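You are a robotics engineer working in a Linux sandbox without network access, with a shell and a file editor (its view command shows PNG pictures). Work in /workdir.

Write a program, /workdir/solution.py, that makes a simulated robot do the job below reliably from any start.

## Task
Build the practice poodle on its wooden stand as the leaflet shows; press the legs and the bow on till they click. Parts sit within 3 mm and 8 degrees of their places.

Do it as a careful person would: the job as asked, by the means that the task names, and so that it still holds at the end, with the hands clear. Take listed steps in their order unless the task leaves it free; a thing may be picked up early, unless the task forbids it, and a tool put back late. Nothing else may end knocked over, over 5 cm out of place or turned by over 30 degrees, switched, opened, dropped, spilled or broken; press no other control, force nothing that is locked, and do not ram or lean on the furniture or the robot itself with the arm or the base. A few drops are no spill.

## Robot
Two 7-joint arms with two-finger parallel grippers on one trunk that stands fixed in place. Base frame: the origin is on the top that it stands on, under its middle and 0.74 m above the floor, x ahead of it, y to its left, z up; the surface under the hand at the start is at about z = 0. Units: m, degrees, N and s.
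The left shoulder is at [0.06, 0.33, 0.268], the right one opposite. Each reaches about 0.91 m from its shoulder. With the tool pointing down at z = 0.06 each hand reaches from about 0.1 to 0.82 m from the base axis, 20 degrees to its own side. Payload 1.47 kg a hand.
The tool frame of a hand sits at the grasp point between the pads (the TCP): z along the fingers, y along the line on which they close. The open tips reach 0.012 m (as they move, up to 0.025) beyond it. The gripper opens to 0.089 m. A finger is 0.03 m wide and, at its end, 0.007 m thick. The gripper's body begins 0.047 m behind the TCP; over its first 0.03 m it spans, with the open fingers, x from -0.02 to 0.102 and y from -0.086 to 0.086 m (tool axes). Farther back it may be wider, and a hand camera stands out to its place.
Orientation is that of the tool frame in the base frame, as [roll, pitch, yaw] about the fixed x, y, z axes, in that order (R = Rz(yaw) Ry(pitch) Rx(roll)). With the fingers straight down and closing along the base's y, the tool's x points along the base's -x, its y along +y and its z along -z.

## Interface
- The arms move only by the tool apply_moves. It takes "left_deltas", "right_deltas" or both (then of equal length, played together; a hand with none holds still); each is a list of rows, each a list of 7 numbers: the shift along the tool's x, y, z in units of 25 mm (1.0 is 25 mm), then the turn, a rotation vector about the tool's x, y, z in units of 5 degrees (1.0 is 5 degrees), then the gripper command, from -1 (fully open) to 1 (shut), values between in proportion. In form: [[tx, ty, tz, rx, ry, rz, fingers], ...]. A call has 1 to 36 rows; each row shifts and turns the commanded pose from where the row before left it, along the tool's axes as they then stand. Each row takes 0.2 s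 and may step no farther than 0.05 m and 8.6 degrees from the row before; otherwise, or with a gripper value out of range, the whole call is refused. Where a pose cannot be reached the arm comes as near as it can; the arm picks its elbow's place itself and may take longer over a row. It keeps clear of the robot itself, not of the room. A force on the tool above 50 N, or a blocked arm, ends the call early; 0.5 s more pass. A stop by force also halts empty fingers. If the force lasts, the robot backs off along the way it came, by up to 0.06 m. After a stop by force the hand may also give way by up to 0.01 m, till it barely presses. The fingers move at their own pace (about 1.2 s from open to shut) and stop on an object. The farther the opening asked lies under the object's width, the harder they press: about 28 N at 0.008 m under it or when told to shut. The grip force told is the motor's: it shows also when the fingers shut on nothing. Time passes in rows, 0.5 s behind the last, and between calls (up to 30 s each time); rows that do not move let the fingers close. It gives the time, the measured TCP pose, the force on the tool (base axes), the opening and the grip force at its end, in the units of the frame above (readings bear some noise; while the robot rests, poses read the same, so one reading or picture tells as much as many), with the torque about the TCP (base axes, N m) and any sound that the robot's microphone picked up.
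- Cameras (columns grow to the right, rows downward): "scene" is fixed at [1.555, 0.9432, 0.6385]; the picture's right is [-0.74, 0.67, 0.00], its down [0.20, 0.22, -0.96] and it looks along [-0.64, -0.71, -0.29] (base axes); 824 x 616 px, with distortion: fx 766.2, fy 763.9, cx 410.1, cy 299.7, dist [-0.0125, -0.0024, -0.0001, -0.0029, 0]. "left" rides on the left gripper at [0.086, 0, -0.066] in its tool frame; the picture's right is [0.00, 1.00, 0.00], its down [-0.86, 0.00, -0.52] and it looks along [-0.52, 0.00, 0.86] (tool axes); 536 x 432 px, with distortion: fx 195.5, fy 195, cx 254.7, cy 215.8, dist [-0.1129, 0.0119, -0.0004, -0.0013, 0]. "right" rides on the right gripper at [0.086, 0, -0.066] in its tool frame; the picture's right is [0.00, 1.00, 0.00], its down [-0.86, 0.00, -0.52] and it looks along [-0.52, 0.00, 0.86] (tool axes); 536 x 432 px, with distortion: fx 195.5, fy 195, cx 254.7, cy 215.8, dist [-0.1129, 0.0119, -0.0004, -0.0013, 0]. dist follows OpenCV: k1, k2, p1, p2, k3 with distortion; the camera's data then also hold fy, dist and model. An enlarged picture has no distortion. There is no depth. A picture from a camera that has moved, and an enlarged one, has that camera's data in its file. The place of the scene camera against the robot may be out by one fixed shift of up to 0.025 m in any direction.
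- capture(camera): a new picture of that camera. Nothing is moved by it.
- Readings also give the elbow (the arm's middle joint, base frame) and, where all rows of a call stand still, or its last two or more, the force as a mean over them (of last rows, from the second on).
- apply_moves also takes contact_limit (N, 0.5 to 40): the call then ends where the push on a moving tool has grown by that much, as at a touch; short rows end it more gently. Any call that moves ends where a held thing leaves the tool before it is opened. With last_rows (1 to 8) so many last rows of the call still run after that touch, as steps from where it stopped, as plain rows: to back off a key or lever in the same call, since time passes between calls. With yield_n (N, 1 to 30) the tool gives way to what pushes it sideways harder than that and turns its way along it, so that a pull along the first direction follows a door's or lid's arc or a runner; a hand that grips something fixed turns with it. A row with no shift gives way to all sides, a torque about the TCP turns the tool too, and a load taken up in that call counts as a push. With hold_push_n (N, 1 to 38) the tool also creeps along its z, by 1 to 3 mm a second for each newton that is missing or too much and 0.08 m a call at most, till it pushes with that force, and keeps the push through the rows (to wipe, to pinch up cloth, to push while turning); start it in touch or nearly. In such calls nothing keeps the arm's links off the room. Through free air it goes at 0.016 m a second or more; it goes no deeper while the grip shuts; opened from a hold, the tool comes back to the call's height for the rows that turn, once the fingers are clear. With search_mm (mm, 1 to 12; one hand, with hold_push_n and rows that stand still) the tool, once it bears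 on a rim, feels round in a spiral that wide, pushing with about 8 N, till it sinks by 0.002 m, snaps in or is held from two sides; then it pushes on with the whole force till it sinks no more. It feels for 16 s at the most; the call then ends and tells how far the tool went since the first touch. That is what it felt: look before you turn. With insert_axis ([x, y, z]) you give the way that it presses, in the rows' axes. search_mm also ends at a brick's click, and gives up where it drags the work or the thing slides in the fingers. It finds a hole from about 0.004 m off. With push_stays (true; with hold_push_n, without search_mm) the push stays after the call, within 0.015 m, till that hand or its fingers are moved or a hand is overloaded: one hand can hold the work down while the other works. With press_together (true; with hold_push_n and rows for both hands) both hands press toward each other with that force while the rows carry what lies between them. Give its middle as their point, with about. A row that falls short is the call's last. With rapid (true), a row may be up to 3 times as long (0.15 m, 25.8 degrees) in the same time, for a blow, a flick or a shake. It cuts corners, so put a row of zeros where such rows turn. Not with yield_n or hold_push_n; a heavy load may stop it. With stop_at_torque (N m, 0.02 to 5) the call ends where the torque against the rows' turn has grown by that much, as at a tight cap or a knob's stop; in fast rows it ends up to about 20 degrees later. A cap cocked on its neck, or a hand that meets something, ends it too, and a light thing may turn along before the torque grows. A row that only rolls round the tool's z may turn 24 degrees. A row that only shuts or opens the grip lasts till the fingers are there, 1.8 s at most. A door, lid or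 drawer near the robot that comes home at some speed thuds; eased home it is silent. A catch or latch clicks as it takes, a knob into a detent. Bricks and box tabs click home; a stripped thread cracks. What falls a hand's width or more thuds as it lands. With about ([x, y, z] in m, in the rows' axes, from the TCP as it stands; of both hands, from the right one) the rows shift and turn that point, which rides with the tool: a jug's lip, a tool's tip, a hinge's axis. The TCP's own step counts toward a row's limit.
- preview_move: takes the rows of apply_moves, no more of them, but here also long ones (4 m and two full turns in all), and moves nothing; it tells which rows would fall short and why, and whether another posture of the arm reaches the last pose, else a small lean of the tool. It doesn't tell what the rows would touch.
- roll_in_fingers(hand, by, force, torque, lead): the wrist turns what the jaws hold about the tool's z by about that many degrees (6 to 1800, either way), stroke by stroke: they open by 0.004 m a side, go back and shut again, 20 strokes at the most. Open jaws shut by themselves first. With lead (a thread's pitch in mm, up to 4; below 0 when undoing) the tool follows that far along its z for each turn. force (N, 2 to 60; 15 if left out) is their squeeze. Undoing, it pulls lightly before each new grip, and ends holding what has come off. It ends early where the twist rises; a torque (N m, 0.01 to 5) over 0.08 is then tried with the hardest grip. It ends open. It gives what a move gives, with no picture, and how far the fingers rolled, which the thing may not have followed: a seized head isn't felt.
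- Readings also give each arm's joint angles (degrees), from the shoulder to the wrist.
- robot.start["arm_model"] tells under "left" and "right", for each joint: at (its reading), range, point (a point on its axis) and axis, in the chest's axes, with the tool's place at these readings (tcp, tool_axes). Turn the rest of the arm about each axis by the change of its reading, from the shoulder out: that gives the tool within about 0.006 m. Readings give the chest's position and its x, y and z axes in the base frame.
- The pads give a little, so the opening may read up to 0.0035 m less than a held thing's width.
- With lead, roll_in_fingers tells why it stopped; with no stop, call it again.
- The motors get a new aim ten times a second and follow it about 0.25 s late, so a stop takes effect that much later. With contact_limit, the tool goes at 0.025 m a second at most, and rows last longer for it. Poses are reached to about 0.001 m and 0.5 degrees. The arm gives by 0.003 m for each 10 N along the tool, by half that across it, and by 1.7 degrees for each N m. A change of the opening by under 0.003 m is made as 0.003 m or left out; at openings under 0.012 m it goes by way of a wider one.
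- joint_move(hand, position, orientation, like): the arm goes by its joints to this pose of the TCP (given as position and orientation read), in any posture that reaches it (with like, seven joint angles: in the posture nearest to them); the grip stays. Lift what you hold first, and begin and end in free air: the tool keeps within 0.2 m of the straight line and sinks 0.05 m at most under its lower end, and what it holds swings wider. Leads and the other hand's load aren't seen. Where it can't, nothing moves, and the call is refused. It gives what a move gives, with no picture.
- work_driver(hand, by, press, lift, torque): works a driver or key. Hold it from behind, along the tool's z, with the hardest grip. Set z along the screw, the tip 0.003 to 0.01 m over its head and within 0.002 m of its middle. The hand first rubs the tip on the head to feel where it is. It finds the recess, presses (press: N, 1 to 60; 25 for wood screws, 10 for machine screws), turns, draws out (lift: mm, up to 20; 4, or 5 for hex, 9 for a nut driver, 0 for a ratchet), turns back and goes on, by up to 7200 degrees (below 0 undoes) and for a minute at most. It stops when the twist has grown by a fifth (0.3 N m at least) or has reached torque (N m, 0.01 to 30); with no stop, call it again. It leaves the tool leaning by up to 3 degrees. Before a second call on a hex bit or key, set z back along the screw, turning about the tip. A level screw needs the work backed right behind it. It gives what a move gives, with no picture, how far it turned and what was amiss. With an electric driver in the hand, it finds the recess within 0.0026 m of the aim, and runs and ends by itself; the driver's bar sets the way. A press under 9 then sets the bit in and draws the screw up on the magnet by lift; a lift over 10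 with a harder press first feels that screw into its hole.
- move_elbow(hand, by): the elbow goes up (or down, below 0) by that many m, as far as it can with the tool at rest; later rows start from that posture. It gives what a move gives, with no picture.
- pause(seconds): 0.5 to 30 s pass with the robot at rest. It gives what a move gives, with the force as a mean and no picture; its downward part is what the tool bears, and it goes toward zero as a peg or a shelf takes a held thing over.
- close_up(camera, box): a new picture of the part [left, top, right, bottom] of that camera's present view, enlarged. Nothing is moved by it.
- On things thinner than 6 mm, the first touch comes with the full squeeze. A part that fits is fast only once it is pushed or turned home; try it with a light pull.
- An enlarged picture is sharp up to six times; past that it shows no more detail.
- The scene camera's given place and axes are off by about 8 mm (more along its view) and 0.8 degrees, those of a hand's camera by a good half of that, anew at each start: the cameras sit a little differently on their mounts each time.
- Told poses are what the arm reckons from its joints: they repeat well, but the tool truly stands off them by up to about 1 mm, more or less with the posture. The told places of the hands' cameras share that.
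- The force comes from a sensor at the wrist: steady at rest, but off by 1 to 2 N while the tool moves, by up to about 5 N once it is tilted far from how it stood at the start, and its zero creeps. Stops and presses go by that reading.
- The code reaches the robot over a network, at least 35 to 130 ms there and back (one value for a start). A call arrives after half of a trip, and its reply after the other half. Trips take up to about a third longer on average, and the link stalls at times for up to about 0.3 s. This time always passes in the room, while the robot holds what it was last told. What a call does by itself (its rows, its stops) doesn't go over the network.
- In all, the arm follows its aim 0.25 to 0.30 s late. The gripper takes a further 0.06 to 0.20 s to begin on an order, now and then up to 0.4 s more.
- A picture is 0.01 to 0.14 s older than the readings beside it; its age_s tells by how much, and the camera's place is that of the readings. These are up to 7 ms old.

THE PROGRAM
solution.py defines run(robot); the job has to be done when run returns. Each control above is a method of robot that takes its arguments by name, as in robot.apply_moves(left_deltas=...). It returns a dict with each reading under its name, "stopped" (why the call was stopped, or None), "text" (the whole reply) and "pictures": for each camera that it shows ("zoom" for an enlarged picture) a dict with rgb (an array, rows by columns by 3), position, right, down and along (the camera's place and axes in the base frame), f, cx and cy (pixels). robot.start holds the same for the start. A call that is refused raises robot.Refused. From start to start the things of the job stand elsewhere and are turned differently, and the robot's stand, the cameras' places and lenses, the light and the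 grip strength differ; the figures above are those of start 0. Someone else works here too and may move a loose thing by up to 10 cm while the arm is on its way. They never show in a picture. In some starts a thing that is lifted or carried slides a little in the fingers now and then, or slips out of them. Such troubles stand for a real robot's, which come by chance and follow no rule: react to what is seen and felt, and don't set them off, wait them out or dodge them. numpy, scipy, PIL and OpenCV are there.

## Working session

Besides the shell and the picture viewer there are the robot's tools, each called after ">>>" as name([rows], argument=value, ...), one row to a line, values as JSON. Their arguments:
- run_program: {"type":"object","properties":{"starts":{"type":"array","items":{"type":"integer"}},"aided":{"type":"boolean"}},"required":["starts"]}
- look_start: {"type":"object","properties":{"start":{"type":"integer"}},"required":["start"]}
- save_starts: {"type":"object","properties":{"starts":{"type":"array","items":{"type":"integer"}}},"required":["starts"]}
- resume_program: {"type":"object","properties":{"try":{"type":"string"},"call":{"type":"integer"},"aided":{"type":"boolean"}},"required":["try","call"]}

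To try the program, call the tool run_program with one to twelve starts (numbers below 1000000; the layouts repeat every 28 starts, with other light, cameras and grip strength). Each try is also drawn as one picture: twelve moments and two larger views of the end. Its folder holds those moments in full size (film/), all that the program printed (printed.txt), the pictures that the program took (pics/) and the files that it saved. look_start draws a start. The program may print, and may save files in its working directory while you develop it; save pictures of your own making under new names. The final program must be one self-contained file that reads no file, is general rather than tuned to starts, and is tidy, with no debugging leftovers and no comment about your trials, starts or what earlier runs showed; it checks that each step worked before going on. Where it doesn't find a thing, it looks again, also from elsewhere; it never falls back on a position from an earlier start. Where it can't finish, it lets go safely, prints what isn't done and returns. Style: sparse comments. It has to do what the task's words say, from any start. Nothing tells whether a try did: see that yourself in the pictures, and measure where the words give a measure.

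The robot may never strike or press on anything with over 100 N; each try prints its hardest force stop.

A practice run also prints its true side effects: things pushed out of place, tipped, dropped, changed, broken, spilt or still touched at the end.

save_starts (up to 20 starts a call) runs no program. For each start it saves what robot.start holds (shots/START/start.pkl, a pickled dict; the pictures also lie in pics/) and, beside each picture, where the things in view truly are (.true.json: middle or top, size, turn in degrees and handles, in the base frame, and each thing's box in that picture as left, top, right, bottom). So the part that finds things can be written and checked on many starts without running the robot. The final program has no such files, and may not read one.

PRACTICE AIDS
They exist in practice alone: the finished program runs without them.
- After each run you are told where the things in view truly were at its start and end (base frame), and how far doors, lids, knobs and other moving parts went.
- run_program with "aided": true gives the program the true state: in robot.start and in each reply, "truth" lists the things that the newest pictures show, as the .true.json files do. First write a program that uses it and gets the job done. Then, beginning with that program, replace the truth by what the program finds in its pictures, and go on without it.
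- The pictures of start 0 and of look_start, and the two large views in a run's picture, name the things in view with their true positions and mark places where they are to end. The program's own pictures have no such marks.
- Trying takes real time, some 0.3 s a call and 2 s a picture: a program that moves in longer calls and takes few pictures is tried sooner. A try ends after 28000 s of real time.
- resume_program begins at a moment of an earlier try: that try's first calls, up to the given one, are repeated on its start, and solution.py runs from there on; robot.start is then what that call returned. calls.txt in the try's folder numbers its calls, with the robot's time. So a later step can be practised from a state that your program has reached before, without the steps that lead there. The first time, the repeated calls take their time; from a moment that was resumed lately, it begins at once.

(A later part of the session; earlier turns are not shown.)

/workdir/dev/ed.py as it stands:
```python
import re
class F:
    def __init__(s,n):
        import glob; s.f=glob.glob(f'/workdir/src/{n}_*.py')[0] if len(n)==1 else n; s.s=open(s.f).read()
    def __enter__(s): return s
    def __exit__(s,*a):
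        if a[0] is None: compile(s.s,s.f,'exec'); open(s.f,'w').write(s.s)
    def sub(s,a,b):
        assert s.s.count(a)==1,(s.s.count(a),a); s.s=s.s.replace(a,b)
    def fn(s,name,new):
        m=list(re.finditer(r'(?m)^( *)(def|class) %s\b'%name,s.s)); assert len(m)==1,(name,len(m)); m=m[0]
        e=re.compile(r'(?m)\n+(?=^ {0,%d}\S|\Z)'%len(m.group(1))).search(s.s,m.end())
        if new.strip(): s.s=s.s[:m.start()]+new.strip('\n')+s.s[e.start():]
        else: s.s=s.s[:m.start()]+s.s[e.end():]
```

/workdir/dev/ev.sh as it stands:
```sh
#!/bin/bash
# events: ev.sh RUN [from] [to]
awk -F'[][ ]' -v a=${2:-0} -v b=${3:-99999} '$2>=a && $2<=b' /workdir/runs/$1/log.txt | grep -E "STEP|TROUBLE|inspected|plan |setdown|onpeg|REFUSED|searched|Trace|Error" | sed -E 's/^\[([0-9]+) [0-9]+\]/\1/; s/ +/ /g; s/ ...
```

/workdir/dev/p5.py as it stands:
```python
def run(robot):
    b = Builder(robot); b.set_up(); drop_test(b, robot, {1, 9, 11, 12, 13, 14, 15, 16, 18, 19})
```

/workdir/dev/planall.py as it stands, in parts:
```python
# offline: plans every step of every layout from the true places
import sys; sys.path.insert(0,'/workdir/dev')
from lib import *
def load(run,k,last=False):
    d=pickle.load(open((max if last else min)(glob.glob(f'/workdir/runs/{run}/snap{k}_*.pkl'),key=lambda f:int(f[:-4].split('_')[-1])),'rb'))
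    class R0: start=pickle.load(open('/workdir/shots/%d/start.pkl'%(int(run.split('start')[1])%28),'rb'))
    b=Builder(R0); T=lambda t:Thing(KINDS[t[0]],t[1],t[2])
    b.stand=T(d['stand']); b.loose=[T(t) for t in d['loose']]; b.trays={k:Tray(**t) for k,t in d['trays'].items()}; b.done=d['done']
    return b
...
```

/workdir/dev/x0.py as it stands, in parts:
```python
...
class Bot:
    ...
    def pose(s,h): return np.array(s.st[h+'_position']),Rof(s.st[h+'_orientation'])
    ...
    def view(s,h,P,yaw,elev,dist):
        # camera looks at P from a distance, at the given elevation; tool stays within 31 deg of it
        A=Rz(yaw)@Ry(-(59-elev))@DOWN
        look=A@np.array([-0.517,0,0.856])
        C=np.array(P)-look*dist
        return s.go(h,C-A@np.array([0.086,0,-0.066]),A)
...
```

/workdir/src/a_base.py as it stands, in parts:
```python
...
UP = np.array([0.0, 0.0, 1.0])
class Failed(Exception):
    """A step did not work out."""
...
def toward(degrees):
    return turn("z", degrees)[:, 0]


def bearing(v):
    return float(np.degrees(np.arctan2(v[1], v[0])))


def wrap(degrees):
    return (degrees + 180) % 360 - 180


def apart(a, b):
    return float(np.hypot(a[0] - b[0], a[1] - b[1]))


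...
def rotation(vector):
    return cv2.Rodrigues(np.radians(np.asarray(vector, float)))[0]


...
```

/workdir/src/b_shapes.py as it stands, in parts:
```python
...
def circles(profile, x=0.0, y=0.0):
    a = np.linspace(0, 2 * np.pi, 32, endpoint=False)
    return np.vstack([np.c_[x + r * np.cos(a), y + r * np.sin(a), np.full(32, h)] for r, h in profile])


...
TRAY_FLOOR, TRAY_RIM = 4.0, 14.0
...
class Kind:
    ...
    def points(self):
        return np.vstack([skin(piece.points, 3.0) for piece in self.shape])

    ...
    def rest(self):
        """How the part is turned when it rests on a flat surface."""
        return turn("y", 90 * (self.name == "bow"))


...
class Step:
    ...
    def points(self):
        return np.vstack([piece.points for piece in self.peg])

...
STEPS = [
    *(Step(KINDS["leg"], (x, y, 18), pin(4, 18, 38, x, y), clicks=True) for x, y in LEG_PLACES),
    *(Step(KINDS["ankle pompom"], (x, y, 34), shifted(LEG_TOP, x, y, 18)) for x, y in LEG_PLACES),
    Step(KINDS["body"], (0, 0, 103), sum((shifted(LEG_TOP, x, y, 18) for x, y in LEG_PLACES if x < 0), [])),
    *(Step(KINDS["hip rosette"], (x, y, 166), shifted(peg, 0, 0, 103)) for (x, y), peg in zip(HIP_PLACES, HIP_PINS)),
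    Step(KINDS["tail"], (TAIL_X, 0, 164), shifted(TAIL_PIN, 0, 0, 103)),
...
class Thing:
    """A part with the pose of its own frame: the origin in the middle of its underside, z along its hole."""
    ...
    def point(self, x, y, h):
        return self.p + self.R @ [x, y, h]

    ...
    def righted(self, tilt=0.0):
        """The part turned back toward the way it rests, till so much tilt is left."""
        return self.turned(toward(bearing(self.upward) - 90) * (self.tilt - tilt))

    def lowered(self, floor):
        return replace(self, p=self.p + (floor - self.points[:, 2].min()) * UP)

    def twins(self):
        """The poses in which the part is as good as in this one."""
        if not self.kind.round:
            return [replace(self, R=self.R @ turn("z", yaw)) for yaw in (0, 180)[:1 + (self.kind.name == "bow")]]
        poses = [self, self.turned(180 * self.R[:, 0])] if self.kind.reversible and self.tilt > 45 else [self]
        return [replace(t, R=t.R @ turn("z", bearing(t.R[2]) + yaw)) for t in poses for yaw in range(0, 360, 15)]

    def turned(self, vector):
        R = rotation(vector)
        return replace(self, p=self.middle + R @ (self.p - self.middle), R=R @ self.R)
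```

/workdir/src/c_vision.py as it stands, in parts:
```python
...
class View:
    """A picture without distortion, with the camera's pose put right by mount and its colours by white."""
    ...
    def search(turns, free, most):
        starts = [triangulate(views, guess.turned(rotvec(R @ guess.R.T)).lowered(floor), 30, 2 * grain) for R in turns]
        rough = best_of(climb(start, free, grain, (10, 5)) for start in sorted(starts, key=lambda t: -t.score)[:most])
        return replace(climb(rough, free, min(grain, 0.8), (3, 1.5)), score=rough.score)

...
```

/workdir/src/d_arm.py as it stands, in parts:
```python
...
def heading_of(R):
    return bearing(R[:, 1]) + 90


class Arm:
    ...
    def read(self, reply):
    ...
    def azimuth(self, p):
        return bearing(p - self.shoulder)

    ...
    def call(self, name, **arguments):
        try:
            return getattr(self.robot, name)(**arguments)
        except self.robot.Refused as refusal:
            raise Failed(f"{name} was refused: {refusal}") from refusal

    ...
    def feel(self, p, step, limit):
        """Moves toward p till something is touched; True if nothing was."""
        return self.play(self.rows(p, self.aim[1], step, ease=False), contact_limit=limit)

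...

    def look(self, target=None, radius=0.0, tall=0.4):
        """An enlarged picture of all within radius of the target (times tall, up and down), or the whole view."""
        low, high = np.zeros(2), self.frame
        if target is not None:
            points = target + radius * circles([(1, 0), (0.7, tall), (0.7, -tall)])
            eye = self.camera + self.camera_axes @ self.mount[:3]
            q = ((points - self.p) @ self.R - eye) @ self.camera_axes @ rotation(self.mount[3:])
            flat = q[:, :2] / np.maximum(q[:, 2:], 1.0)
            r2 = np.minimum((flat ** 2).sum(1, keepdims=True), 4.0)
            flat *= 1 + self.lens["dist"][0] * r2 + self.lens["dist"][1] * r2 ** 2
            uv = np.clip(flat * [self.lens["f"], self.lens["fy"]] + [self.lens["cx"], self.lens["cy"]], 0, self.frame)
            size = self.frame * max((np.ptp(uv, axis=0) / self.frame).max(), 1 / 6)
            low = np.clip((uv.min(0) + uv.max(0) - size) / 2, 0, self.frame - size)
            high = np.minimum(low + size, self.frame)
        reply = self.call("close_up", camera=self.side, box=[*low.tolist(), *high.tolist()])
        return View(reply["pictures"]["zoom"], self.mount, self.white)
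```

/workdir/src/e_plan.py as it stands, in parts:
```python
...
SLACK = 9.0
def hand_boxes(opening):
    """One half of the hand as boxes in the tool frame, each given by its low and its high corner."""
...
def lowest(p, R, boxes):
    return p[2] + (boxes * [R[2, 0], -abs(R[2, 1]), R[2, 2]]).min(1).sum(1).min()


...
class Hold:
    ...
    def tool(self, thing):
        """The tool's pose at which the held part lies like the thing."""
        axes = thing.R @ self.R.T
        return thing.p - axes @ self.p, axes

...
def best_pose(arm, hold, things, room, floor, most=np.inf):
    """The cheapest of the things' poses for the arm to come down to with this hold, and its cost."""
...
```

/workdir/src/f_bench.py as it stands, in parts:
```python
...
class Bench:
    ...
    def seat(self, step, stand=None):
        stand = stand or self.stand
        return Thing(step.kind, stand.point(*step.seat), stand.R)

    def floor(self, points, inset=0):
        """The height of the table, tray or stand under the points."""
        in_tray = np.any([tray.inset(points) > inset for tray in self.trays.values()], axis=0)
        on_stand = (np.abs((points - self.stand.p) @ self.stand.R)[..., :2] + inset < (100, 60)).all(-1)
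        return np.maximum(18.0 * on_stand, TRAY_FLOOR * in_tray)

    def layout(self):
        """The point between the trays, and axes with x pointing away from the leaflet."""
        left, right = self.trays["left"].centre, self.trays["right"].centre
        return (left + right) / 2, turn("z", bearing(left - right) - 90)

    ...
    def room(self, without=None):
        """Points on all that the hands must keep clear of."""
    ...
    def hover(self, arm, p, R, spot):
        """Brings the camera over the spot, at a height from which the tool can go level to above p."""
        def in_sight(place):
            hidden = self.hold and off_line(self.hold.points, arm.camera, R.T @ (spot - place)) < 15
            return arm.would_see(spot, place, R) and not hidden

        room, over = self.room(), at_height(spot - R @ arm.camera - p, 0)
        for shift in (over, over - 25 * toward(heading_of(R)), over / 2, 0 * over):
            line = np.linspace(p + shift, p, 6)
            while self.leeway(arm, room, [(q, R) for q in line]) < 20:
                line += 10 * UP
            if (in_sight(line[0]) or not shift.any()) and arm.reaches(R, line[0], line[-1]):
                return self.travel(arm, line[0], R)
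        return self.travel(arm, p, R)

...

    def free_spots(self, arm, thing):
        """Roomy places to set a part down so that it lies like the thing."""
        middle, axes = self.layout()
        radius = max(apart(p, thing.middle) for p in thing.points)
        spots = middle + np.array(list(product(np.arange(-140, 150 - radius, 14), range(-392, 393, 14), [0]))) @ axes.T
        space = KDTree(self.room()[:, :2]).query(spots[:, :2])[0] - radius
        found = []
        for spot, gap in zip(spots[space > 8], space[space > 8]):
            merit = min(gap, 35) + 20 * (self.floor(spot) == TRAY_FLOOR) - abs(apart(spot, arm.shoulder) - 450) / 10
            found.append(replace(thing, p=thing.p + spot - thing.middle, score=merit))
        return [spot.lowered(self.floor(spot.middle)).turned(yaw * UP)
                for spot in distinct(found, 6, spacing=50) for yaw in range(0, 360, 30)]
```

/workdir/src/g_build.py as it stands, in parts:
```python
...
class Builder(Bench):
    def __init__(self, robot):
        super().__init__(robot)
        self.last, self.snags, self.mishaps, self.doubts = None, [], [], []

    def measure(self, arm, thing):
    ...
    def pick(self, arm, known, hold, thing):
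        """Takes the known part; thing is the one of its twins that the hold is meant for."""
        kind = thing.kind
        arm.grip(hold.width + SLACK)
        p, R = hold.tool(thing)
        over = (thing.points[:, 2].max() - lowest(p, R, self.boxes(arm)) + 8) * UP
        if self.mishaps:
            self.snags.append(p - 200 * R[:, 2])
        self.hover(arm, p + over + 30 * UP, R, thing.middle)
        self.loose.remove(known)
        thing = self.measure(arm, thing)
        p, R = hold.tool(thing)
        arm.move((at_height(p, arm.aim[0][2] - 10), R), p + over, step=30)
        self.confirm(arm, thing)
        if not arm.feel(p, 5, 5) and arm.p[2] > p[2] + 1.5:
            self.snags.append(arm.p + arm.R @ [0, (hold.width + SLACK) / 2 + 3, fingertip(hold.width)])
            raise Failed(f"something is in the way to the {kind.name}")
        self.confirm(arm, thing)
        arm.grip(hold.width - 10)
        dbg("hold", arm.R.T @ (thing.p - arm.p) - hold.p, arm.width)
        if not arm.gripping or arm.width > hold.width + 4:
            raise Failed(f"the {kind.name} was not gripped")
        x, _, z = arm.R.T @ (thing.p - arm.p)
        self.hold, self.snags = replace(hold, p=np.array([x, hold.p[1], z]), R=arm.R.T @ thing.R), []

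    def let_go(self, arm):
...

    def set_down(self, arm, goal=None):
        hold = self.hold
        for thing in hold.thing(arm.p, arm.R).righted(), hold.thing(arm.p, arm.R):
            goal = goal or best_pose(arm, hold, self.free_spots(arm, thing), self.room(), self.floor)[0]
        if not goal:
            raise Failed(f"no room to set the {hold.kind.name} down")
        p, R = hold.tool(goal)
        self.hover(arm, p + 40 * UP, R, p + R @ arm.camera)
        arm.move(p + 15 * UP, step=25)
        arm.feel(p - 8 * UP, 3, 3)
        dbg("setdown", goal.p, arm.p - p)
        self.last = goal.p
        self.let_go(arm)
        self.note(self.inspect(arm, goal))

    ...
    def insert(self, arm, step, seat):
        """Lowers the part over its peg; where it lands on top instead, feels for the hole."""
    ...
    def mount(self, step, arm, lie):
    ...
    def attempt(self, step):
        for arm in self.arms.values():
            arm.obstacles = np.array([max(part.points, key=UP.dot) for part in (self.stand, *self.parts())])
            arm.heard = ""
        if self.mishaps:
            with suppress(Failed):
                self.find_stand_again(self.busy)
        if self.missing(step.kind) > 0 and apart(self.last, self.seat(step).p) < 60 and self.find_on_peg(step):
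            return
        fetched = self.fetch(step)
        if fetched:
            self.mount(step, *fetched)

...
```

View /workdir/v/a.png

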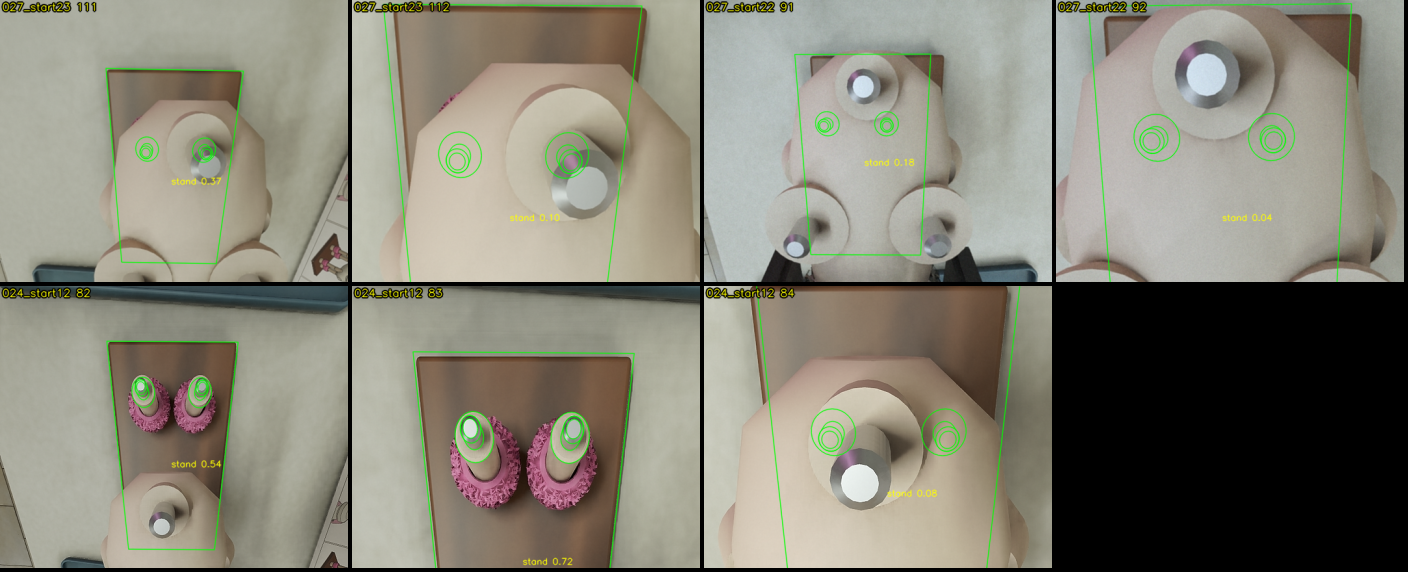

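```bash
cd /workdir && cat > /tmp/e9.py <<'EOF'
import sys; sys.path.insert(0,'/workdir/dev')
from ed import F
with F('d') as f:
    f.fn('would_see','''
    def pixels(self, points, p, R):
        """Where the points show in the camera's plain picture, with the tool in this pose."""
        eye = self.camera + self.camera_axes @ self.mount[:3]
        q = ((points - p) @ R - eye) @ self.camera_axes @ rotation(self.mount[3:])
        flat = q[..., :2] / np.maximum(q[..., 2:], 1.0)
        r2 = np.minimum((flat ** 2).sum(-1, keepdims=True), 4.0)
        flat *= 1 + self.lens["dist"][0] * r2 + self.lens["dist"][1] * r2 ** 2
        return np.clip(flat * [self.lens["f"], self.lens["fy"]] + [self.lens["cx"], self.lens["cy"]], 0, self.frame)

    def would_see(self, spot, p, R):
        """Whether the spot is in the camera's view from this pose, and not behind the gripper's body."""
        x, _, z = R.T @ (spot - p) - self.camera
        return self.pixels(spot, p, R)[1] > 25 and bearing((z, -x)) < 65
''')
    f.fn('look','''
    def look(self, target=None, radius=0.0, tall=0.4):
        """An enlarged picture of all within radius of the target (times tall, up and down), or the whole view."""
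        low, high = np.zeros(2), self.frame
        if target is not None:
            uv = self.pixels(target + radius * circles([(1, 0), (0.7, tall), (0.7, -tall)]), self.p, self.R)
            size = self.frame * max((np.ptp(uv, axis=0) / self.frame).max(), 1 / 6)
            low = np.clip((uv.min(0) + uv.max(0) - size) / 2, 0, self.frame - size)
            high = np.minimum(low + size, self.frame)
        reply = self.call("close_up", camera=self.side, box=[*low.tolist(), *high.tolist()])
        return View(reply["pictures"]["zoom"], self.mount, self.white)
''')
with F('f') as f:
    f.sub('R.T @ (spot - place)) < 15','R.T @ (spot - place)) < 12')
    f.sub('''        for shift in (over, over - 25 * toward(heading_of(R)), over / 2, 0 * over):
''','''        for shift in (*(over - back * toward(heading_of(R)) for back in range(0, 141, 10)), over / 2, 0 * over):
''')
    f.fn('free_spots','''
    def free_spots(self, arm, thing):
        """Roomy places to set a part down, tilted like the thing."""
        def ground_plan(points, half):
            plan = np.zeros((2 * half + 1,) * 2, np.uint8)
            plan[tuple(np.clip(np.rint((points @ axes)[:, :2] / 4).astype(int) + half, 0, 2 * half).T)] = 1
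            return plan

        (middle, axes), found = self.layout(), []
        x, y = np.mgrid[-480:481:4, -480:481:4]
        spots = middle + np.dstack([x, y, 0 * x]) @ axes.T
        free = np.uint8((ground_plan(self.room() - middle, 120) == 0) & (np.abs(x) < 160) & (np.abs(y) < 430))
        space = 4 * cv2.distanceTransform(free, cv2.DIST_L2, 5)
        reach = np.linalg.norm((spots - arm.shoulder)[..., :2], axis=2)
        bonus = 50 + 20 * (self.floor(spots) == TRAY_FLOOR) - np.abs(reach - 450) / 10
        for yaw in range(0, 360, 30):
            lie = thing.turned(yaw * UP)
            gap = cv2.erode(space, ground_plan(lie.points - lie.middle, 25))
            merit = (np.minimum(gap, 35) + bonus) * (gap > 10)
            for _ in range(6):
                spot = spots[np.unravel_index(merit.argmax(), merit.shape)]
                if merit.max() > 0:
                    found.append(replace(lie, p=lie.p + spot - lie.middle).lowered(self.floor(spot)))
                merit[np.hypot(spots[..., 0] - spot[0], spots[..., 1] - spot[1]) < 50] = 0
        return found
''')
with F('g') as f:
    f.sub('''        for thing in hold.thing(arm.p, arm.R).righted(), hold.thing(arm.p, arm.R):
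            goal = goal or best_pose(arm, hold, self.free_spots(arm, thing), self.room(), self.floor)[0]
        if not goal:
            raise Failed(f"no room to set the {hold.kind.name} down")
        p, R = hold.tool(goal)
''','''        p, R = self.hold.tool(goal)
''')
    f.sub('''    def set_down(self, arm, goal=None):
        hold = self.hold
''','''    def set_down(self, arm, goal):
''')
    f.sub('''            with suppress(Failed):
                return self.set_down(arm)
''','''            held = self.hold.thing(arm.p, arm.R)
            for spots in self.free_spots(arm, held.righted()), [self.source], self.free_spots(arm, held):
                with suppress(Failed):
                    goal = self.hold and arm.gripping and best_pose(arm, self.hold, spots, self.room(), self.floor)[0]
                    if goal:
                        return self.set_down(arm, goal)
''')
    f.sub('''        self.hold, self.snags = replace(hold, p=np.array([x, hold.p[1], z]), R=arm.R.T @ thing.R), []
''','''        self.hold = replace(hold, p=np.array([x, hold.p[1], z]), R=arm.R.T @ thing.R)
        self.source, self.snags = thing, []
''')
    f.sub('''        self.last, self.snags, self.mishaps, self.doubts = None, [], [], []
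''','''        self.last = self.source = None
        self.snags, self.mishaps, self.doubts = [], [], []
''')
EOF
python /tmp/e9.py; cat > /tmp/t.py <<'EOF'
import sys; sys.path.insert(0,'/workdir/dev')
from planall import *
for run in sys.argv[1:]:
    b=load(run,0); out=[]
    for step in STEPS:
        kind=step.kind; t0=time.time()
        thing=sorted((t for t in b.loose if t.kind is kind), key=lambda t: apart(t.p, b.stand.p))[0]
        P=plan(b,step,thing); b.loose.remove(thing)
        while P[4]:
            thing=P[3]; P=plan(b,step,thing); out.append('R')
        arm,hold,start,goal,_=P
        got=[]; b.travel=lambda arm,p,R:got.append(p)
        p,R=hold.tool(start); b.hover(arm,p+(start.points[:,2].max()-lowest(p,R,hand_boxes(hold.width+9))+38)*UP,R,start.middle)
        a=(got[0]+R@arm.camera-start.middle)@toward(heading_of(R))
        b.hold=hold; p,R=hold.tool(goal); spot=b.stand.point(*step.points.mean(0))
        b.hover(arm,p+(step.rise + 25 + 1.3 * min(step.kind.radius, 30))*UP,R,spot); b.hold=None
        c=(got[1]+R@arm.camera-spot)@toward(heading_of(R))
        if abs(a)+abs(c)>1 or time.time()-t0>4: out.append('%s:%.0f/%.0f(%.0fs)'%(kind.name[:4],a,c,time.time()-t0))
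        b.done+=1
    print(run,*out,flush=True)
EOF
python /tmp/t.py 027_start23 027_start22 024_start1{0,1,2,3} & python /tmp/t.py 022_start{6,9} 024_start1{7,8}; wait
```

```text
027_start23 body:0/-40(1s) bow:0/-70(1s)
027_start22 body:0/-70(8s) bow:0/-80(0s)
022_start6 leg:-0/0(5s) body:0/-40(1s) coll:106/53(8s) ear:0/0(12s) ear:0/0(13s) topk:0/0(7s) R bow:0/-80(3s)
024_start10 body:0/-40(4s) bow:0/-80(1s)
022_start9 body:0/-40(2s) R bow:0/-80(1s)
024_start11 body:0/-70(7s) ear:0/0(4s) bow:0/-80(0s)
024_start17 body:0/-40(2s) R bow:-0/-80(1s)
024_start12 body:0/-40(2s) bow:0/-80(0s)
024_start18 body:0/-40(3s) R bow:0/-80(1s)
024_start13 body:0/-40(1s) bow:0/-80(1s)
```

```bash
cd /workdir && sed -i 's/{1, 9,/{2, 6, 9,/' dev/p5.py && python dev/build.py dev/drop.py dev/p5.py
```

```text
1627 lines
```

>>> run_program(starts=[24,22], aided=true)

```text
start 24: the program ran to its end; ended at 1035 s after 648 calls; force stops 0; side effects: none; picture: runs/028_start24/film.png
truly, at the start (base frame, m): poodle stand middle [0.528, 0.018, 0.019], turned 88.0 degrees; ankle pompom middle [0.611, -0.367, 0.018], turned 94.0 degrees; ankle pompom middle [0.608, -0.312, 0.018], turned 94.0 degrees; ankle pompom middle [0.604, -0.257, 0.018], turned 94.0 degrees; ankle pompom middle [0.6, -0.202, 0.018], turned 94.0 degrees; poodle body middle [0.467, -0.311, 0.064], turned 94.0 degrees; hip rosette middle [0.548, -0.371, 0.014], turned 94.0 degrees; hip rosette middle [0.544, -0.311, 0.014], turned 94.0 degrees; poodle tail middle [0.536, -0.207, 0.032], turned 94.0 degrees; tail pompom middle [0.541, -0.256, 0.02], turned 94.0 degrees; neck ruff middle [0.622, 0.213, 0.016], turned 91.0 degrees; poodle collar middle [0.583, 0.278, 0.01], turned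 11.0 degrees; poodle head middle [0.432, 0.226, 0.041], turned 91.0 degrees; poodle ear middle [0.512, 0.201, 0.025], turned 91.0 degrees; poodle ear middle [0.531, 0.269, 0.025], turned -21.0 degrees; topknot middle [0.43, 0.356, 0.015], turned -5.0 degrees
truly, at the end (base frame, m): poodle stand middle [0.528, 0.018, 0.019], turned 88.0 degrees; ankle pompom middle [0.546, -0.031, 0.048], turned 107.0 degrees; ankle pompom middle [0.549, 0.066, 0.048], turned -103.0 degrees; ankle pompom middle [0.506, -0.029, 0.048], turned 61.0 degrees; ankle pompom middle [0.509, 0.066, 0.048], turned 77.0 degrees; poodle body middle [0.528, 0.018, 0.163], turned 88.0 degrees; hip rosette middle [0.548, -0.371, 0.014], turned 94.0 degrees; hip rosette middle [0.442, 0.274, 0.016], turned 72.0 degrees; poodle tail middle [0.536, -0.207, 0.032], turned 94.0 degrees; tail pompom middle [0.541, -0.256, 0.02], turned 94.0 degrees; neck ruff middle [0.622, 0.213, 0.016], turned 91.0 degrees; poodle collar middle [0.583, 0.278, 0.01], turned 11.0 degrees; poodle head middle [0.432, 0.226, 0.041], turned 91.0 degrees; poodle ear middle [0.512, 0.201, 0.025], turned 91.0 degrees; poodle ear middle [0.531, 0.269, 0.025], turned -21.0 degrees; topknot middle [0.43, 0.356, 0.015], turned -5.0 degrees
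leg: DROPPED 0.70 [569.6   2.2 155.4]
ankle pompom: DROPPED 0.51 [569.8 -68.9 203.4]
hip rosette: DROPPED 0.64 [516.7 -75.  251.1]
hip rosette: joint_move was refused: it found no way there; nothing moved
ended at 9 the hip rosette could not be put on
real 1126 cpu 186 calls [648, 1035.1] pics 200

start 22: the program ran to its end; ended at 1192 s after 693 calls; force stops 0; side effects: none; picture: runs/028_start22/film.png
truly, at the start (base frame, m): poodle stand middle [0.496, 0.044, 0.019], turned 79.0 degrees; ankle pompom middle [0.488, -0.335, 0.018], turned 83.0 degrees; ankle pompom middle [0.494, -0.28, 0.018], turned 83.0 degrees; ankle pompom middle [0.501, -0.226, 0.018], turned 83.0 degrees; ankle pompom middle [0.507, -0.171, 0.018], turned 83.0 degrees; poodle body middle [0.356, -0.254, 0.064], turned 83.0 degrees; hip rosette middle [0.425, -0.328, 0.014], turned 83.0 degrees; hip rosette middle [0.432, -0.268, 0.014], turned 83.0 degrees; poodle tail middle [0.442, -0.164, 0.032], turned 83.0 degrees; tail pompom middle [0.439, -0.214, 0.02], turned 83.0 degrees; neck ruff middle [0.599, 0.236, 0.016], turned 83.0 degrees; poodle collar middle [0.639, 0.389, 0.01], turned -148.0 degrees; poodle head middle [0.412, 0.274, 0.041], turned 83.0 degrees; poodle ear middle [0.489, 0.239, 0.025], turned 83.0 degrees; poodle ear middle [0.612, 0.463, 0.021], turned -101.0 degrees; topknot middle [0.472, 0.402, 0.015], turned -127.0 degrees
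truly, at the end (base frame, m): poodle stand middle [0.496, 0.044, 0.019], turned 79.0 degrees; ankle pompom middle [0.506, -0.007, 0.048], turned 85.0 degrees; ankle pompom middle [0.525, 0.087, 0.048], turned 149.0 degrees; ankle pompom middle [0.467, 0.0, 0.048], turned 64.0 degrees; ankle pompom middle [0.486, 0.096, 0.048], turned 73.0 degrees; poodle body middle [0.497, 0.044, 0.163], turned 79.0 degrees; hip rosette middle [0.474, 0.01, 0.176], turned 57.0 degrees; hip rosette middle [0.36, -0.167, 0.014], turned 128.0 degrees; poodle tail middle [0.442, -0.164, 0.032], turned 84.0 degrees; tail pompom middle [0.439, -0.214, 0.02], turned 83.0 degrees; neck ruff middle [0.599, 0.236, 0.016], turned 83.0 degrees; poodle collar middle [0.639, 0.389, 0.01], turned -148.0 degrees; poodle head middle [0.412, 0.274, 0.041], turned 83.0 degrees; poodle ear middle [0.489, 0.239, 0.025], turned 83.0 degrees; poodle ear middle [0.612, 0.463, 0.021], turned -101.0 degrees; topknot middle [0.473, 0.402, 0.015], turned -127.0 degrees
leg: DROPPED 0.17 [ 549.4 -175.4  155.3]
ankle pompom: DROPPED 0.47 [513.2 -56.4 204. ]
hip rosette: DROPPED 0.39 [ 455.6 -109.8  250.5]
hip rosette: the hip rosette is no longer where it was
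hip rosette: the hip rosette is out of reach
hip rosette: the hip rosette is out of reach
hip rosette: the hip rosette is out of reach
hip rosette: the hip rosette is out of reach
hip rosette: the hip rosette is out of reach
ended at 10 
real 1377 cpu 223 calls [693, 1191.5] pics 213
```

```bash
cd /workdir && for r in 028_start24 028_start22; do dev/ev.sh $r | grep -E "; .*; " | sed 's/hip rosette/hr/g' | cut -c1-400; done; ls runs/028_start2?/snap{9,10}_* | tr '\n' ' '
```

```text
94 STEP 2 leg; 96 plan right 0 0.0 [0. 0. 75] clear [8.9, 8.2]; 108 T DROPPED 0.70 [569 2.2 155]
110 STEP 2 leg; 127 I [641 -115 10] tilt 96 sunk 1.71 0.52 ; 127 plan right 1 14 [20 0. 43] clear [10, 7.1]; 140 setdown [493 -123 0. ] [-0.2 0.1 0.8]; 151 I [490 -124 48] tilt 0.0 sunk -0.0 0.61 
261 STEP 6 ankle pompom; 264 plan right 0 1.5 [0. 0. 38] clear [8.5, 4.4]; 276 T DROPPED 0.51 [569 -68 203]
278 STEP 6 ankle pompom; 293 I [549 -144 17] tilt 55 sunk 2.39 0.85 ; 293 plan left 1 6.0 [10 0. 32] clear [6.8, 15]; 308 setdown [510 334 4. ] [0.2 -0.2 1.2]; 319 I [509 333 17] tilt 0.0 sunk 0.0 0.85 
390 STEP 9 hr; 392 plan right 0 0.0 [0. 0. 27] clear [7.7, 6.0]; 404 T DROPPED 0.64 [516 -75 251]
406 STEP 9 hr; 417 onpeg [-6.7 -3. -3.8] 0.09 ; 434 I [502 -151 14] tilt 14 sunk -1.98 0.46 ; 434 plan right 1 2.5 [-10 0. 27] clear [5.6, 16]; 449 setdown [473 -220 4. ] [0.2 -0.1 5.1]; 460 I [467 -218 13] tilt 180 sunk 0.4 0.65 
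460 STEP 9 hr; 464 plan right 3 100 [-2.2 0. 19] clear [14, 21]; 477 setdown [470 -282 21 ] [-0.3 -0.1 -2.3]; 488 I [449 -290 14] tilt 156 sunk 1.15 0.69 
488 STEP 9 hr; 492 plan right 3 21 [7.8 0. 17] clear [6.2, 13]; 502 REFUSED joint_move it found no way there; nothing moved {'hand': 'right', 'position': ; 503 REFUSED joint_move it found no way there; nothing moved {'hand': 'right', 'position': ; 503 T joint_move was refused: it found no way there; nothing moved; 504 REFUSED joint_move it found no way there; nothing moved {'hand': 'right', 'posit
521 STEP 9 hr; 525 plan left 4 100 [-2.2 0. 19] clear [13, 18]; 539 setdown [638 323 24] [-0.1 0.3 -0.4]; 550 I [637 319 15] tilt 156 sunk 0.27 0.68 
550 STEP 9 hr; 555 plan left 4 20 [-1.4 0. 16 ] clear [5.2, 19]; 566 REFUSED joint_move it found no way there; nothing moved {'hand': 'left', 'position': [; 573 setdown [510 334 24] [-0.1 0.6 0. ]; 584 I [507 333 15] tilt 156 sunk 0.61 0.68 
584 STEP 9 hr; 589 plan left 4 20 [-1.4 0. 16 ] clear [20, 8.5]; 602 setdown [555 317 24] [0.2 0. -0.4]; 613 I [552 315 15] tilt 158 sunk 0.38 0.67 
613 STEP 9 hr; 618 plan left 3 21 [2.6 0. 19 ] clear [6.0, 12]; 632 setdown [483 277 18] [0.2 0.3 -0.5]; 647 I [442 274 16] tilt 127 sunk 1.17 0.59 
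94 STEP 2 leg; 96 plan right 0 0.0 [0. 0. 75] clear [16, 8.2]; 108 T DROPPED 0.17 [549 -175 155]
110 STEP 2 leg; 123 I [498 -196 14] tilt 93 sunk -0.04 0.54 ; 123 plan right 2 21 [-2. 0. 19] clear [2.0, 24]; 136 setdown [610 -50 13] [0.3 -0.3 0. ]; 147 I [570 -78 10] tilt 94 sunk -0.29 0.57 
147 STEP 2 leg; 151 plan left 1 10 [31 0. 56] clear [7.5, 17]; 165 setdown [521 342 4. ] [0.8 0.9 2.1]; 176 I [521 341 52] tilt 0.0 sunk 0.0 0.99 
245 STEP 4 ankle pompom; 258 I [498 -228 17] tilt 0.0 sunk 0.0 0.87 ; 258 plan right 0 1.5 [0. 0. 38] clear [9.5, 4.4]
301 STEP 6 ankle pompom; 304 plan right 0 1.5 [0. 0. 38] clear [9.5, 4.4]; 316 T DROPPED 0.47 [513 -56 204 ]
318 STEP 6 ankle pompom; 335 I [559 -61 16] tilt 85 sunk 2.42 0.73 ; 335 plan right 1 11 [-20 0. 26] clear [18, 10]; 347 REFUSED joint_move it found no way there; nothing moved {'hand': 'right', 'position': ; 354 setdown [505 -259 4. ] [-0.1 0.2 1.7]; 367 I [505 -262 17] tilt 0.0 sunk 0.0 0.88 
391 STEP 7 ankle pompom; 394 plan right 0 1.5 [0. 0. 38] clear [16, 4.4]; 413 searched [-0.4 0.3 0.1]
439 STEP 9 hr; 442 plan right 0 0.0 [0. 0. 27] clear [7.7, 6.0]; 454 T DROPPED 0.39 [455 -109 250]
456 STEP 9 hr; 469 I [476 -176 14] tilt 158 sunk 1.52 0.69 ; 469 plan right 4 100 [-2.2 0. 19] clear [7.4, 12]; 473 T the hr is no longer where it was
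474 STEP 9 hr; 488 I [476 -176 14] tilt 157 sunk 1.37 0.69 ; 488 plan left 4 20 [-1.4 0. 16 ] clear [0.5, 22]; 503 setdown [569 373 24] [-0.3 -0.2 0. ]; 514 I [564 373 14] tilt 157 sunk 1.59 0.69 
514 STEP 9 hr; 519 plan left 4 100 [-2.2 0. 19] clear [24, 9.7]; 533 setdown [610 318 25 ] [0.1 0.2 -0.1]; 544 I [607 316 14] tilt 157 sunk 1.54 0.71 
544 STEP 9 hr; 549 plan left 4 20 [-1.4 0. 16 ] clear [13, 14]; 563 setdown [362 -168 24] [0.7 0.7 0.6]; 576 I [354 -161 13] tilt 178 sunk 0.55 0.66 
576 STEP 9 hr; 582 plan left 4 24 [-2.2 0. 17] clear [4.6, 17]; 597 setdown [624 326 24] [0. 0.5 -0.2]; 608 I [623 327 13] tilt 177 sunk 0.68 0.68 
608 STEP 9 hr; 613 plan left 4 23 [-2.2 0. 15] clear [8.3, 18]; 625 REFUSED joint_move it found no way there; nothing moved {'hand': 'left', 'position': [; 632 setdown [358 -166 24] [0. 0. 0.5]; 645 I [359 -166 13] tilt 178 sunk 0.92 0.65 
runs/028_start22/snap10_669.pkl runs/028_start22/snap10_672.pkl runs/028_start22/snap10_677.pkl runs/028_start22/snap10_682.pkl runs/028_start22/snap10_687.pkl runs/028_start22/snap10_692.pkl runs/028_start22/snap9_439.pkl runs/028_start22/snap9_456.pkl runs/028_start22/snap9_474.pkl runs/028_start22/snap9_514.pkl runs/028_start22/snap9_544.pkl runs/028_start22/snap9_576.pkl runs/028_start22/snap9_608.pkl runs/028_start22/snap9_645.pkl runs/028_start24/snap9_390.pkl runs/028_start24/snap9_406.pkl runs/028_start24/snap9_460.pkl runs/028_start24/snap9_488.pkl runs/028_start24/snap9_521.pkl runs/028_start24/snap9_550.pkl runs/028_start24/snap9_584.pkl runs/028_start24/snap9_613.pkl 
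```

```bash
cd /workdir && cat > dev/ref.py <<'EOF'
import sys,re,ast,numpy as np
for run in sys.argv[1:]:
    prev={}
    L=open('/workdir/runs/%s/log.txt'%run).read().split('\n')
    for n,l in enumerate(L):
        m=re.search(r'\] +([lr]) (apply|joint).*?(\[[-\d. ]+\]) (\[[-\d., ]+\]) F.*?w ([\d.]+) .*?(\[[-\d, ]+\])',l)
        if m: prev[m[1]]=(np.rint(np.array(m[3][1:-1].split(),float)).astype(int),m[6].replace(',',''),m[5])
        if 'REFUSED' in l:
            d=ast.literal_eval(l[l.index('{'):]); print(run,l.split()[0],d['hand'][0],*prev[d['hand'][0]],'->',np.rint(np.array(d['position'])*1000).astype(int),np.rint(d['like']).astype(int), 'again' if 'REFUSED' in L[n+1] else '')
EOF
python dev/ref.py 028_start24 028_start22 026_start20 027_start23 024_start{7,8,12,13,14,15,16,18,19} | sed -E 's/ +/ /g'
```

```text
028_start24 [502 r [ 436 -288 400] [33 -18 -10 109 154 -59 -139] 23.2 -> [ 523 -321 320] [ -2 43 0 42 7 138 10] again
028_start24 [503 r [ 436 -288 400] [33 -18 -10 109 154 -59 -139] 23.2 -> [ 675 -249 591] [ 25 -3 -8 92 117 -10 -102] 
028_start24 [504 r [ 436 -288 400] [33 -18 -10 109 154 -59 -139] 23.2 -> [ 437 -288 74] [ 24 4 3 168 44 -31 -9] 
028_start24 [566 l [630 316 117] [4 16 0 125 -99 26 125] 23.7 -> [500 338 116] [ -3 -4 0 150 127 21 -136] 
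028_start22 [347 r [579 -67 200] [17 60 2 30 19 117 39] 27.9 -> [ 509 -247 400] [ 33 27 0 67 -46 128 124] 
028_start22 [625 l [625 315 379] [23 48 -4 37 -51 122 107] 23.6 -> [ 358 -154 400] [ 51 -10 0 121 66 35 -85] 
026_start20 [655 r [645 134 220] [43 57 2 35 -23 76 -114] 16.1 -> [459 -96 400] [ 57 25 0 77 -57 125 121] 
024_start7 [502 l [486 164 400] [-10 -3 -1 126 83 99 -123] 56.4 -> [480 330 420] [ 0 -18 0 106 0 82 0] 
024_start8 [511 l [571 329 401] [3 8 -4 77 0 93 92] 42.8 -> [531 121 400] [ -6 8 0 113 85 98 -122] 
024_start14 [495 l [461 522 400] [-18 -4 -6 94 0 90 129] 41.9 -> [447 146 400] [ -11 -12 0 136 86 96 -123] 
024_start18 [522 l [514 313 401] [6 -2 -4 91 0 91 89] 42.9 -> [495 64 400] [ 3 -1 0 124 91 89 -123] 
```

```bash
cd /workdir && cat > /tmp/e10.py <<'EOF'
import sys; sys.path.insert(0,'/workdir/dev')
from ed import F
with F('d') as f:
    f.sub('low[[1, 3]] = -55 if self.side == "right" else -80, 30','low[[1, 3, 5]] = -55 if self.side == "right" else -80, 30, 12')
with F('g') as f:
    f.fn('goals','''
    def goals(self, arm, step, thing):
        """Where the thing may go, by rank: on its seat, to a better place, part way back upright, or just aside.

        A squat part may be let go just over the surface, where a leaning finger touches down first.
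        """
        ranks = [self.seat(step).twins() if thing.tilt < 1 else [], self.free_spots(arm, thing.righted())]
        if thing.tilt >= 1:
            if thing.kind.height < 2 * thing.kind.radius:
                for tilt in np.unique(np.maximum(thing.tilt - np.array([120, 104, 88, 72]), 0)):
                    spots = self.free_spots(arm, thing.righted(tilt))
                    ranks.append([replace(spot, p=spot.p + 7 * UP) for spot in spots])
            ranks.append(self.free_spots(arm, thing))
        return ranks
''')
    f.sub('arm.feel(p - 8 * UP, 3, 3)','arm.feel(p - 12 * UP, 3, 3)')
    f.sub('tries == 8','tries == 12')
EOF
python /tmp/e10.py; cat > /tmp/t2.py <<'EOF'
import sys; sys.path.insert(0,'/workdir/dev')
from planall import *
for k,tilts in eval(sys.argv[1]):
  b=load('024_start12',k); step=STEPS[k]
  t=[t for t in b.loose if t.kind is step.kind][0]; b.loose.remove(t)
  for tilt in tilts:
   for axis in (toward(30),) if step.kind.round else (t.R@step.kind.rest.T).T[:2]:
    u=t.turned(tilt*axis); u=replace(u,p=u.p+np.array([620,-130,0])-u.middle).lowered(0); b.loose.append(u); t0=time.time()
    P=plan(b,step,u); b.loose.remove(u)
    lean=lambda R:np.degrees(np.arctan2(R[2,0],-R[2,2])).round()
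    print(step.kind.name,tilt,'->',P and (P[0].side,'rank',P[4],'tilt',round(P[3].tilt),'cost',P[1].cost,'w',P[1].width,'leans',float(lean(P[1].tool(P[2])[1])),float(lean(P[1].tool(P[3])[1]))),'%.0fs'%(time.time()-t0),flush=True)
EOF
python /tmp/t2.py "[(9,(180,158,127,88,55)),(11,(90,)),(12,(180,140,102)),(16,(80,105)),(14,(90,))]" &  python /tmp/t2.py "[(19,(90,180)),(15,(60,110)),(8,(90,))]"; wait
```

```text
hip rosette 180 -> None 3s
hip rosette 158 -> None 3s
hip rosette 127 -> None 9s
bow 90 -> ('right', 'rank', 4, 'tilt', 18, 'cost', 8.5, 'w', 19, 'leans', 54.0, -18.0) 24s
hip rosette 88 -> ('right', 'rank', 2, 'tilt', 0, 'cost', 9.0, 'w', 27, 'leans', 52.0, -36.0) 10s
bow 90 -> ('right', 'rank', 4, 'tilt', 18, 'cost', 179.75, 'w', 47, 'leans', -42.0, 30.0) 3s
bow 180 -> ('right', 'rank', 1, 'tilt', 0, 'cost', 5.25, 'w', 19, 'leans', 12.0, 12.0) 1s
bow 180 -> ('right', 'rank', 1, 'tilt', 0, 'cost', 5.25, 'w', 19, 'leans', 12.0, 12.0) 1s
hip rosette 55 -> ('right', 'rank', 1, 'tilt', 0, 'cost', 2.5, 'w', 27, 'leans', 54.0, -0.0) 9s
tail 90 -> ('right', 'rank', 1, 'tilt', 0, 'cost', 90.25, 'w', 13, 'leans', -30.0, 60.0) 4s
tail pompom 180 -> ('right', 'rank', 6, 'tilt', 180, 'cost', 22.5, 'w', 33, 'leans', 60.0, 60.0) 10s
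tail pompom 140 -> ('right', 'rank', 6, 'tilt', 140, 'cost', 22.5, 'w', 33, 'leans', -21.0, -37.0) 21s
tail pompom 102 -> ('right', 'rank', 3, 'tilt', 14, 'cost', 15.0, 'w', 33, 'leans', -42.0, 53.0) 30s
ear 80 -> ('right', 'rank', 1, 'tilt', 0, 'cost', 10.5, 'w', 22, 'leans', 56.0, -24.0) 11s
ear 105 -> None 19s
head 60 -> ('right', 'rank', 1, 'tilt', 0, 'cost', 10.5, 'w', 6, 'leans', -12.0, 48.0) 134s
collar 90 -> ('right', 'rank', 2, 'tilt', 0, 'cost', 85.25, 'w', 33, 'leans', 54.0, -36.0) 43s
head 60 -> ('left', 'rank', 1, 'tilt', 0, 'cost', 0.0, 'w', 6, 'leans', 60.0, -0.0) 113s
head 110 -> ('right', 'rank', 4, 'tilt', 22, 'cost', 18.5, 'w', 6, 'leans', -14.0, 74.0) 69s
head 110 -> ('left', 'rank', 1, 'tilt', 0, 'cost', 10.5, 'w', 6, 'leans', 62.0, -48.0) 50s
body 90 -> ('right', 'rank', 1, 'tilt', 0, 'cost', 17.0, 'w', 20, 'leans', -18.0, 72.0) 22s
body 90 -> ('right', 'rank', 1, 'tilt', 0, 'cost', 6.0, 'w', 56, 'leans', -54.0, 36.0) 22s
```

```bash
cd /workdir && cat > /tmp/e11.py <<'EOF'
import sys; sys.path.insert(0,'/workdir/dev')
from ed import F
with F('e') as f:
    f.sub('range(-120, 121, 12), (0, -6, 6, -10, 10), (6, 4.5, 3, 0.5, -2.5)','range(-180, 180, 12), (0, -6, 6, -10, 10), (6, 4.5, 3, 1, -2)')
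    f.sub('30 * max(3 - depth, 0)','5 * max(3 - depth, 0) ** 2')
    f.fn('lowest','''
def lowest(p, R, boxes):
    slope = np.stack([R[..., 2, 0], -abs(R[..., 2, 1]), R[..., 2, 2]], axis=-1)
    return p[..., 2] + (boxes * slope[..., None, None, :]).min(-2).sum(-1).min(-1)
''')
    f.sub('''    boxes, best, options = hand_boxes(hold.width + SLACK), None, []
    for thing in things if most > 0 else ():
        p, R = hold.tool(thing)
        if R[2, 2] < 0.1 and lowest(p, R, hold.boxes[:-1]) > floor(thing.middle) + 1.2:
            twist = abs(wrap(heading_of(R) - arm.azimuth(p)))
            options.append((twist / 50 + max(twist - 120, 0) / 10 + 10 * abs(R[2, 1]), p, R, thing))
''','''    if not things or most <= 0:
        return None, most
    boxes, best, options = hand_boxes(hold.width + SLACK), None, []
    every = Thing(hold.kind, np.array([thing.p for thing in things]), np.array([thing.R for thing in things]))
    places, turns = hold.tool(every)
    spare = lowest(places, turns, np.vstack([boxes, hand_boxes(hold.width)])) - floor(every.middle)
    for k in np.flatnonzero((turns[:, 2, 2] < 0.1) & (spare > 1.2)):
        p, R = places[k], turns[k]
        twist = abs(wrap(heading_of(R) - arm.azimuth(p)))
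        options.append((twist / 50 + max(twist - 120, 0) / 10 + 10 * abs(R[2, 1]), p, R, things[k]))
''')
EOF
python /tmp/e11.py; python /tmp/t2.py "[(9,(180,158,127,88,55)),(11,(90,)),(12,(180,140,102)),(16,(80,105)),(14,(90,))]" &  python /tmp/t2.py "[(19,(90,)),(15,(60,110)),(8,(90,))]"; wait
```

```text
hip rosette 180 -> ('right', 'rank', 6, 'tilt', 180, 'cost', 24.5, 'w', 27, 'leans', 48.0, 48.0) 19s
bow 90 -> ('right', 'rank', 3, 'tilt', 2, 'cost', 30.0, 'w', 19, 'leans', 54.0, -34.0) 23s
bow 90 -> None 3s
hip rosette 158 -> ('right', 'rank', 6, 'tilt', 158, 'cost', 30.0, 'w', 27, 'leans', -3.0, -13.0) 14s
hip rosette 127 -> None 13s
hip rosette 88 -> ('right', 'rank', 2, 'tilt', 0, 'cost', 30.0, 'w', 27, 'leans', 52.0, -36.0) 12s
hip rosette 55 -> ('right', 'rank', 1, 'tilt', 0, 'cost', 2.5, 'w', 27, 'leans', 54.0, -0.0) 11s
tail 90 -> ('right', 'rank', 1, 'tilt', 0, 'cost', 35.0, 'w', 13, 'leans', -30.0, 60.0) 3s
tail pompom 180 -> ('right', 'rank', 5, 'tilt', 108, 'cost', 28.0, 'w', 33, 'leans', -36.0, 21.0) 71s
tail pompom 140 -> ('right', 'rank', 6, 'tilt', 140, 'cost', 24.0, 'w', 33, 'leans', -21.0, -37.0) 49s
head 60 -> ('right', 'rank', 1, 'tilt', 0, 'cost', 10.5, 'w', 6, 'leans', -12.0, 48.0) 197s
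tail pompom 102 -> ('right', 'rank', 2, 'tilt', 0, 'cost', 32.5, 'w', 33, 'leans', -42.0, 60.0) 35s
ear 80 -> ('right', 'rank', 1, 'tilt', 0, 'cost', 10.5, 'w', 22, 'leans', 56.0, -24.0) 15s
ear 105 -> None 19s
collar 90 -> ('right', 'rank', 2, 'tilt', 0, 'cost', 30.0, 'w', 33, 'leans', 54.0, -36.0) 43s
head 60 -> ('left', 'rank', 1, 'tilt', 0, 'cost', 0.0, 'w', 6, 'leans', 60.0, -0.0) 169s
head 110 -> ('right', 'rank', 4, 'tilt', 22, 'cost', 18.5, 'w', 6, 'leans', -14.0, 74.0) 94s
Still running in the background as job /tmp/bash_jobs.1000/5d1ee1410da6 (pid 6808).
```

```bash
cd /workdir && kill -- -$(cat /tmp/bash_jobs.1000/5d1ee1410da6/pid); sed -i 's/u=replace(u,p=u.p+np.array(\[620,-130,0\])-u.middle).lowered(0)/q=b.stand.point(0,-115,0); u=replace(u,p=u.p+q-u.middle).lowered(b.floor(q))/' /tmp/t2.py; timeout 500 python /tmp/t2.py "[(9,(180,158,127,88)),(11,(90,)),(12,(180,140,102)),(16,(105,)),(14,(90,)),(19,(90,))]" &  timeout 500 python -m cProfile -s tottime /tmp/t2.py "[(15,(60,))]" | head -22 | cut -c1-130; wait
```

```text
hip rosette 180 -> ('right', 'rank', 6, 'tilt', 180, 'cost', 24.25, 'w', 27, 'leans', 48.0, 48.0) 26s
hip rosette 158 -> ('right', 'rank', 6, 'tilt', 158, 'cost', 30.0, 'w', 27, 'leans', -2.0, -13.0) 21s
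hip rosette 127 -> ('right', 'rank', 5, 'tilt', 55, 'cost', 144.5, 'w', 27, 'leans', -43.0, 48.0) 15s
hip rosette 88 -> ('right', 'rank', 1, 'tilt', 0, 'cost', 32.0, 'w', 27, 'leans', -40.0, 48.0) 12s
tail 90 -> ('right', 'rank', 1, 'tilt', 0, 'cost', 31.0, 'w', 13, 'leans', 54.0, -36.0) 3s
tail pompom 180 -> ('right', 'rank', 5, 'tilt', 108, 'cost', 28.0, 'w', 33, 'leans', -36.0, 21.0) 82s
tail pompom 140 -> ('right', 'rank', 6, 'tilt', 140, 'cost', 24.0, 'w', 33, 'leans', -20.0, -37.0) 45s
tail pompom 102 -> ('right', 'rank', 1, 'tilt', 0, 'cost', 15.0, 'w', 33, 'leans', -42.0, 60.0) 30s
ear 105 -> None 31s
collar 90 -> ('right', 'rank', 2, 'tilt', 0, 'cost', 6.75, 'w', 33, 'leans', 54.0, -36.0) 43s
bow 90 -> ('left', 'rank', 1, 'tilt', 0, 'cost', 33.0, 'w', 19, 'leans', -42.0, 48.0) 14s
bow 90 -> ('right', 'rank', 4, 'tilt', 18, 'cost', 13.5, 'w', 47, 'leans', -18.0, 54.0) 9s
head 60 -> ('left', 'rank', 1, 'tilt', 0, 'cost', 12.5, 'w', 6, 'leans', -0.0, 60.0) 258s
head 60 -> ('left', 'rank', 1, 'tilt', 0, 'cost', 0.0, 'w', 6, 'leans', 60.0, -0.0) 236s
         414629490 function calls (414613233 primitive calls) in 494.284 seconds

   Ordered by: internal time

   ncalls  tottime  percall  cumtime  percall filename:lineno(function)
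   111938   68.926    0.001  127.064    0.001 e_plan.py:18(clearance)
  7300478   65.139    0.000   65.139    0.000 {method 'reduce' of 'numpy.ufunc' objects}
  1262062   62.621    0.000  123.629    0.000 d_arm.py:43(forward)
  8861681   41.612    0.000   41.612    0.000 {Rodrigues}
    34348   30.852    0.001  355.262    0.010 d_arm.py:70(posture)
  1213601   24.778    0.000   94.982    0.000 a_base.py:52(rotvec)
  1213601   15.993    0.000   31.945    0.000 numeric.py:2373(isclose)
  1197416   12.284    0.000   42.815    0.000 numeric.py:1556(cross)
  1213216   11.848    0.000   19.617    0.000 _linalg.py:1689(svd)
  1214781   11.136    0.000   15.794    0.000 _index_tricks_impl.py:344(__getitem__)
 20327545   11.051    0.000   11.051    0.000 {built-in method numpy.array}
  7249206   10.772    0.000   16.943    0.000 numeric.py:1420(normalize_axis_tuple)
  8834590    7.852    0.000   50.615    0.000 a_base.py:56(rotation)
  3624603    7.687    0.000   27.907    0.000 numeric.py:1482(moveaxis)
  1197337    5.835    0.000   14.307    0.000 _linalg.py:382(solve)
```

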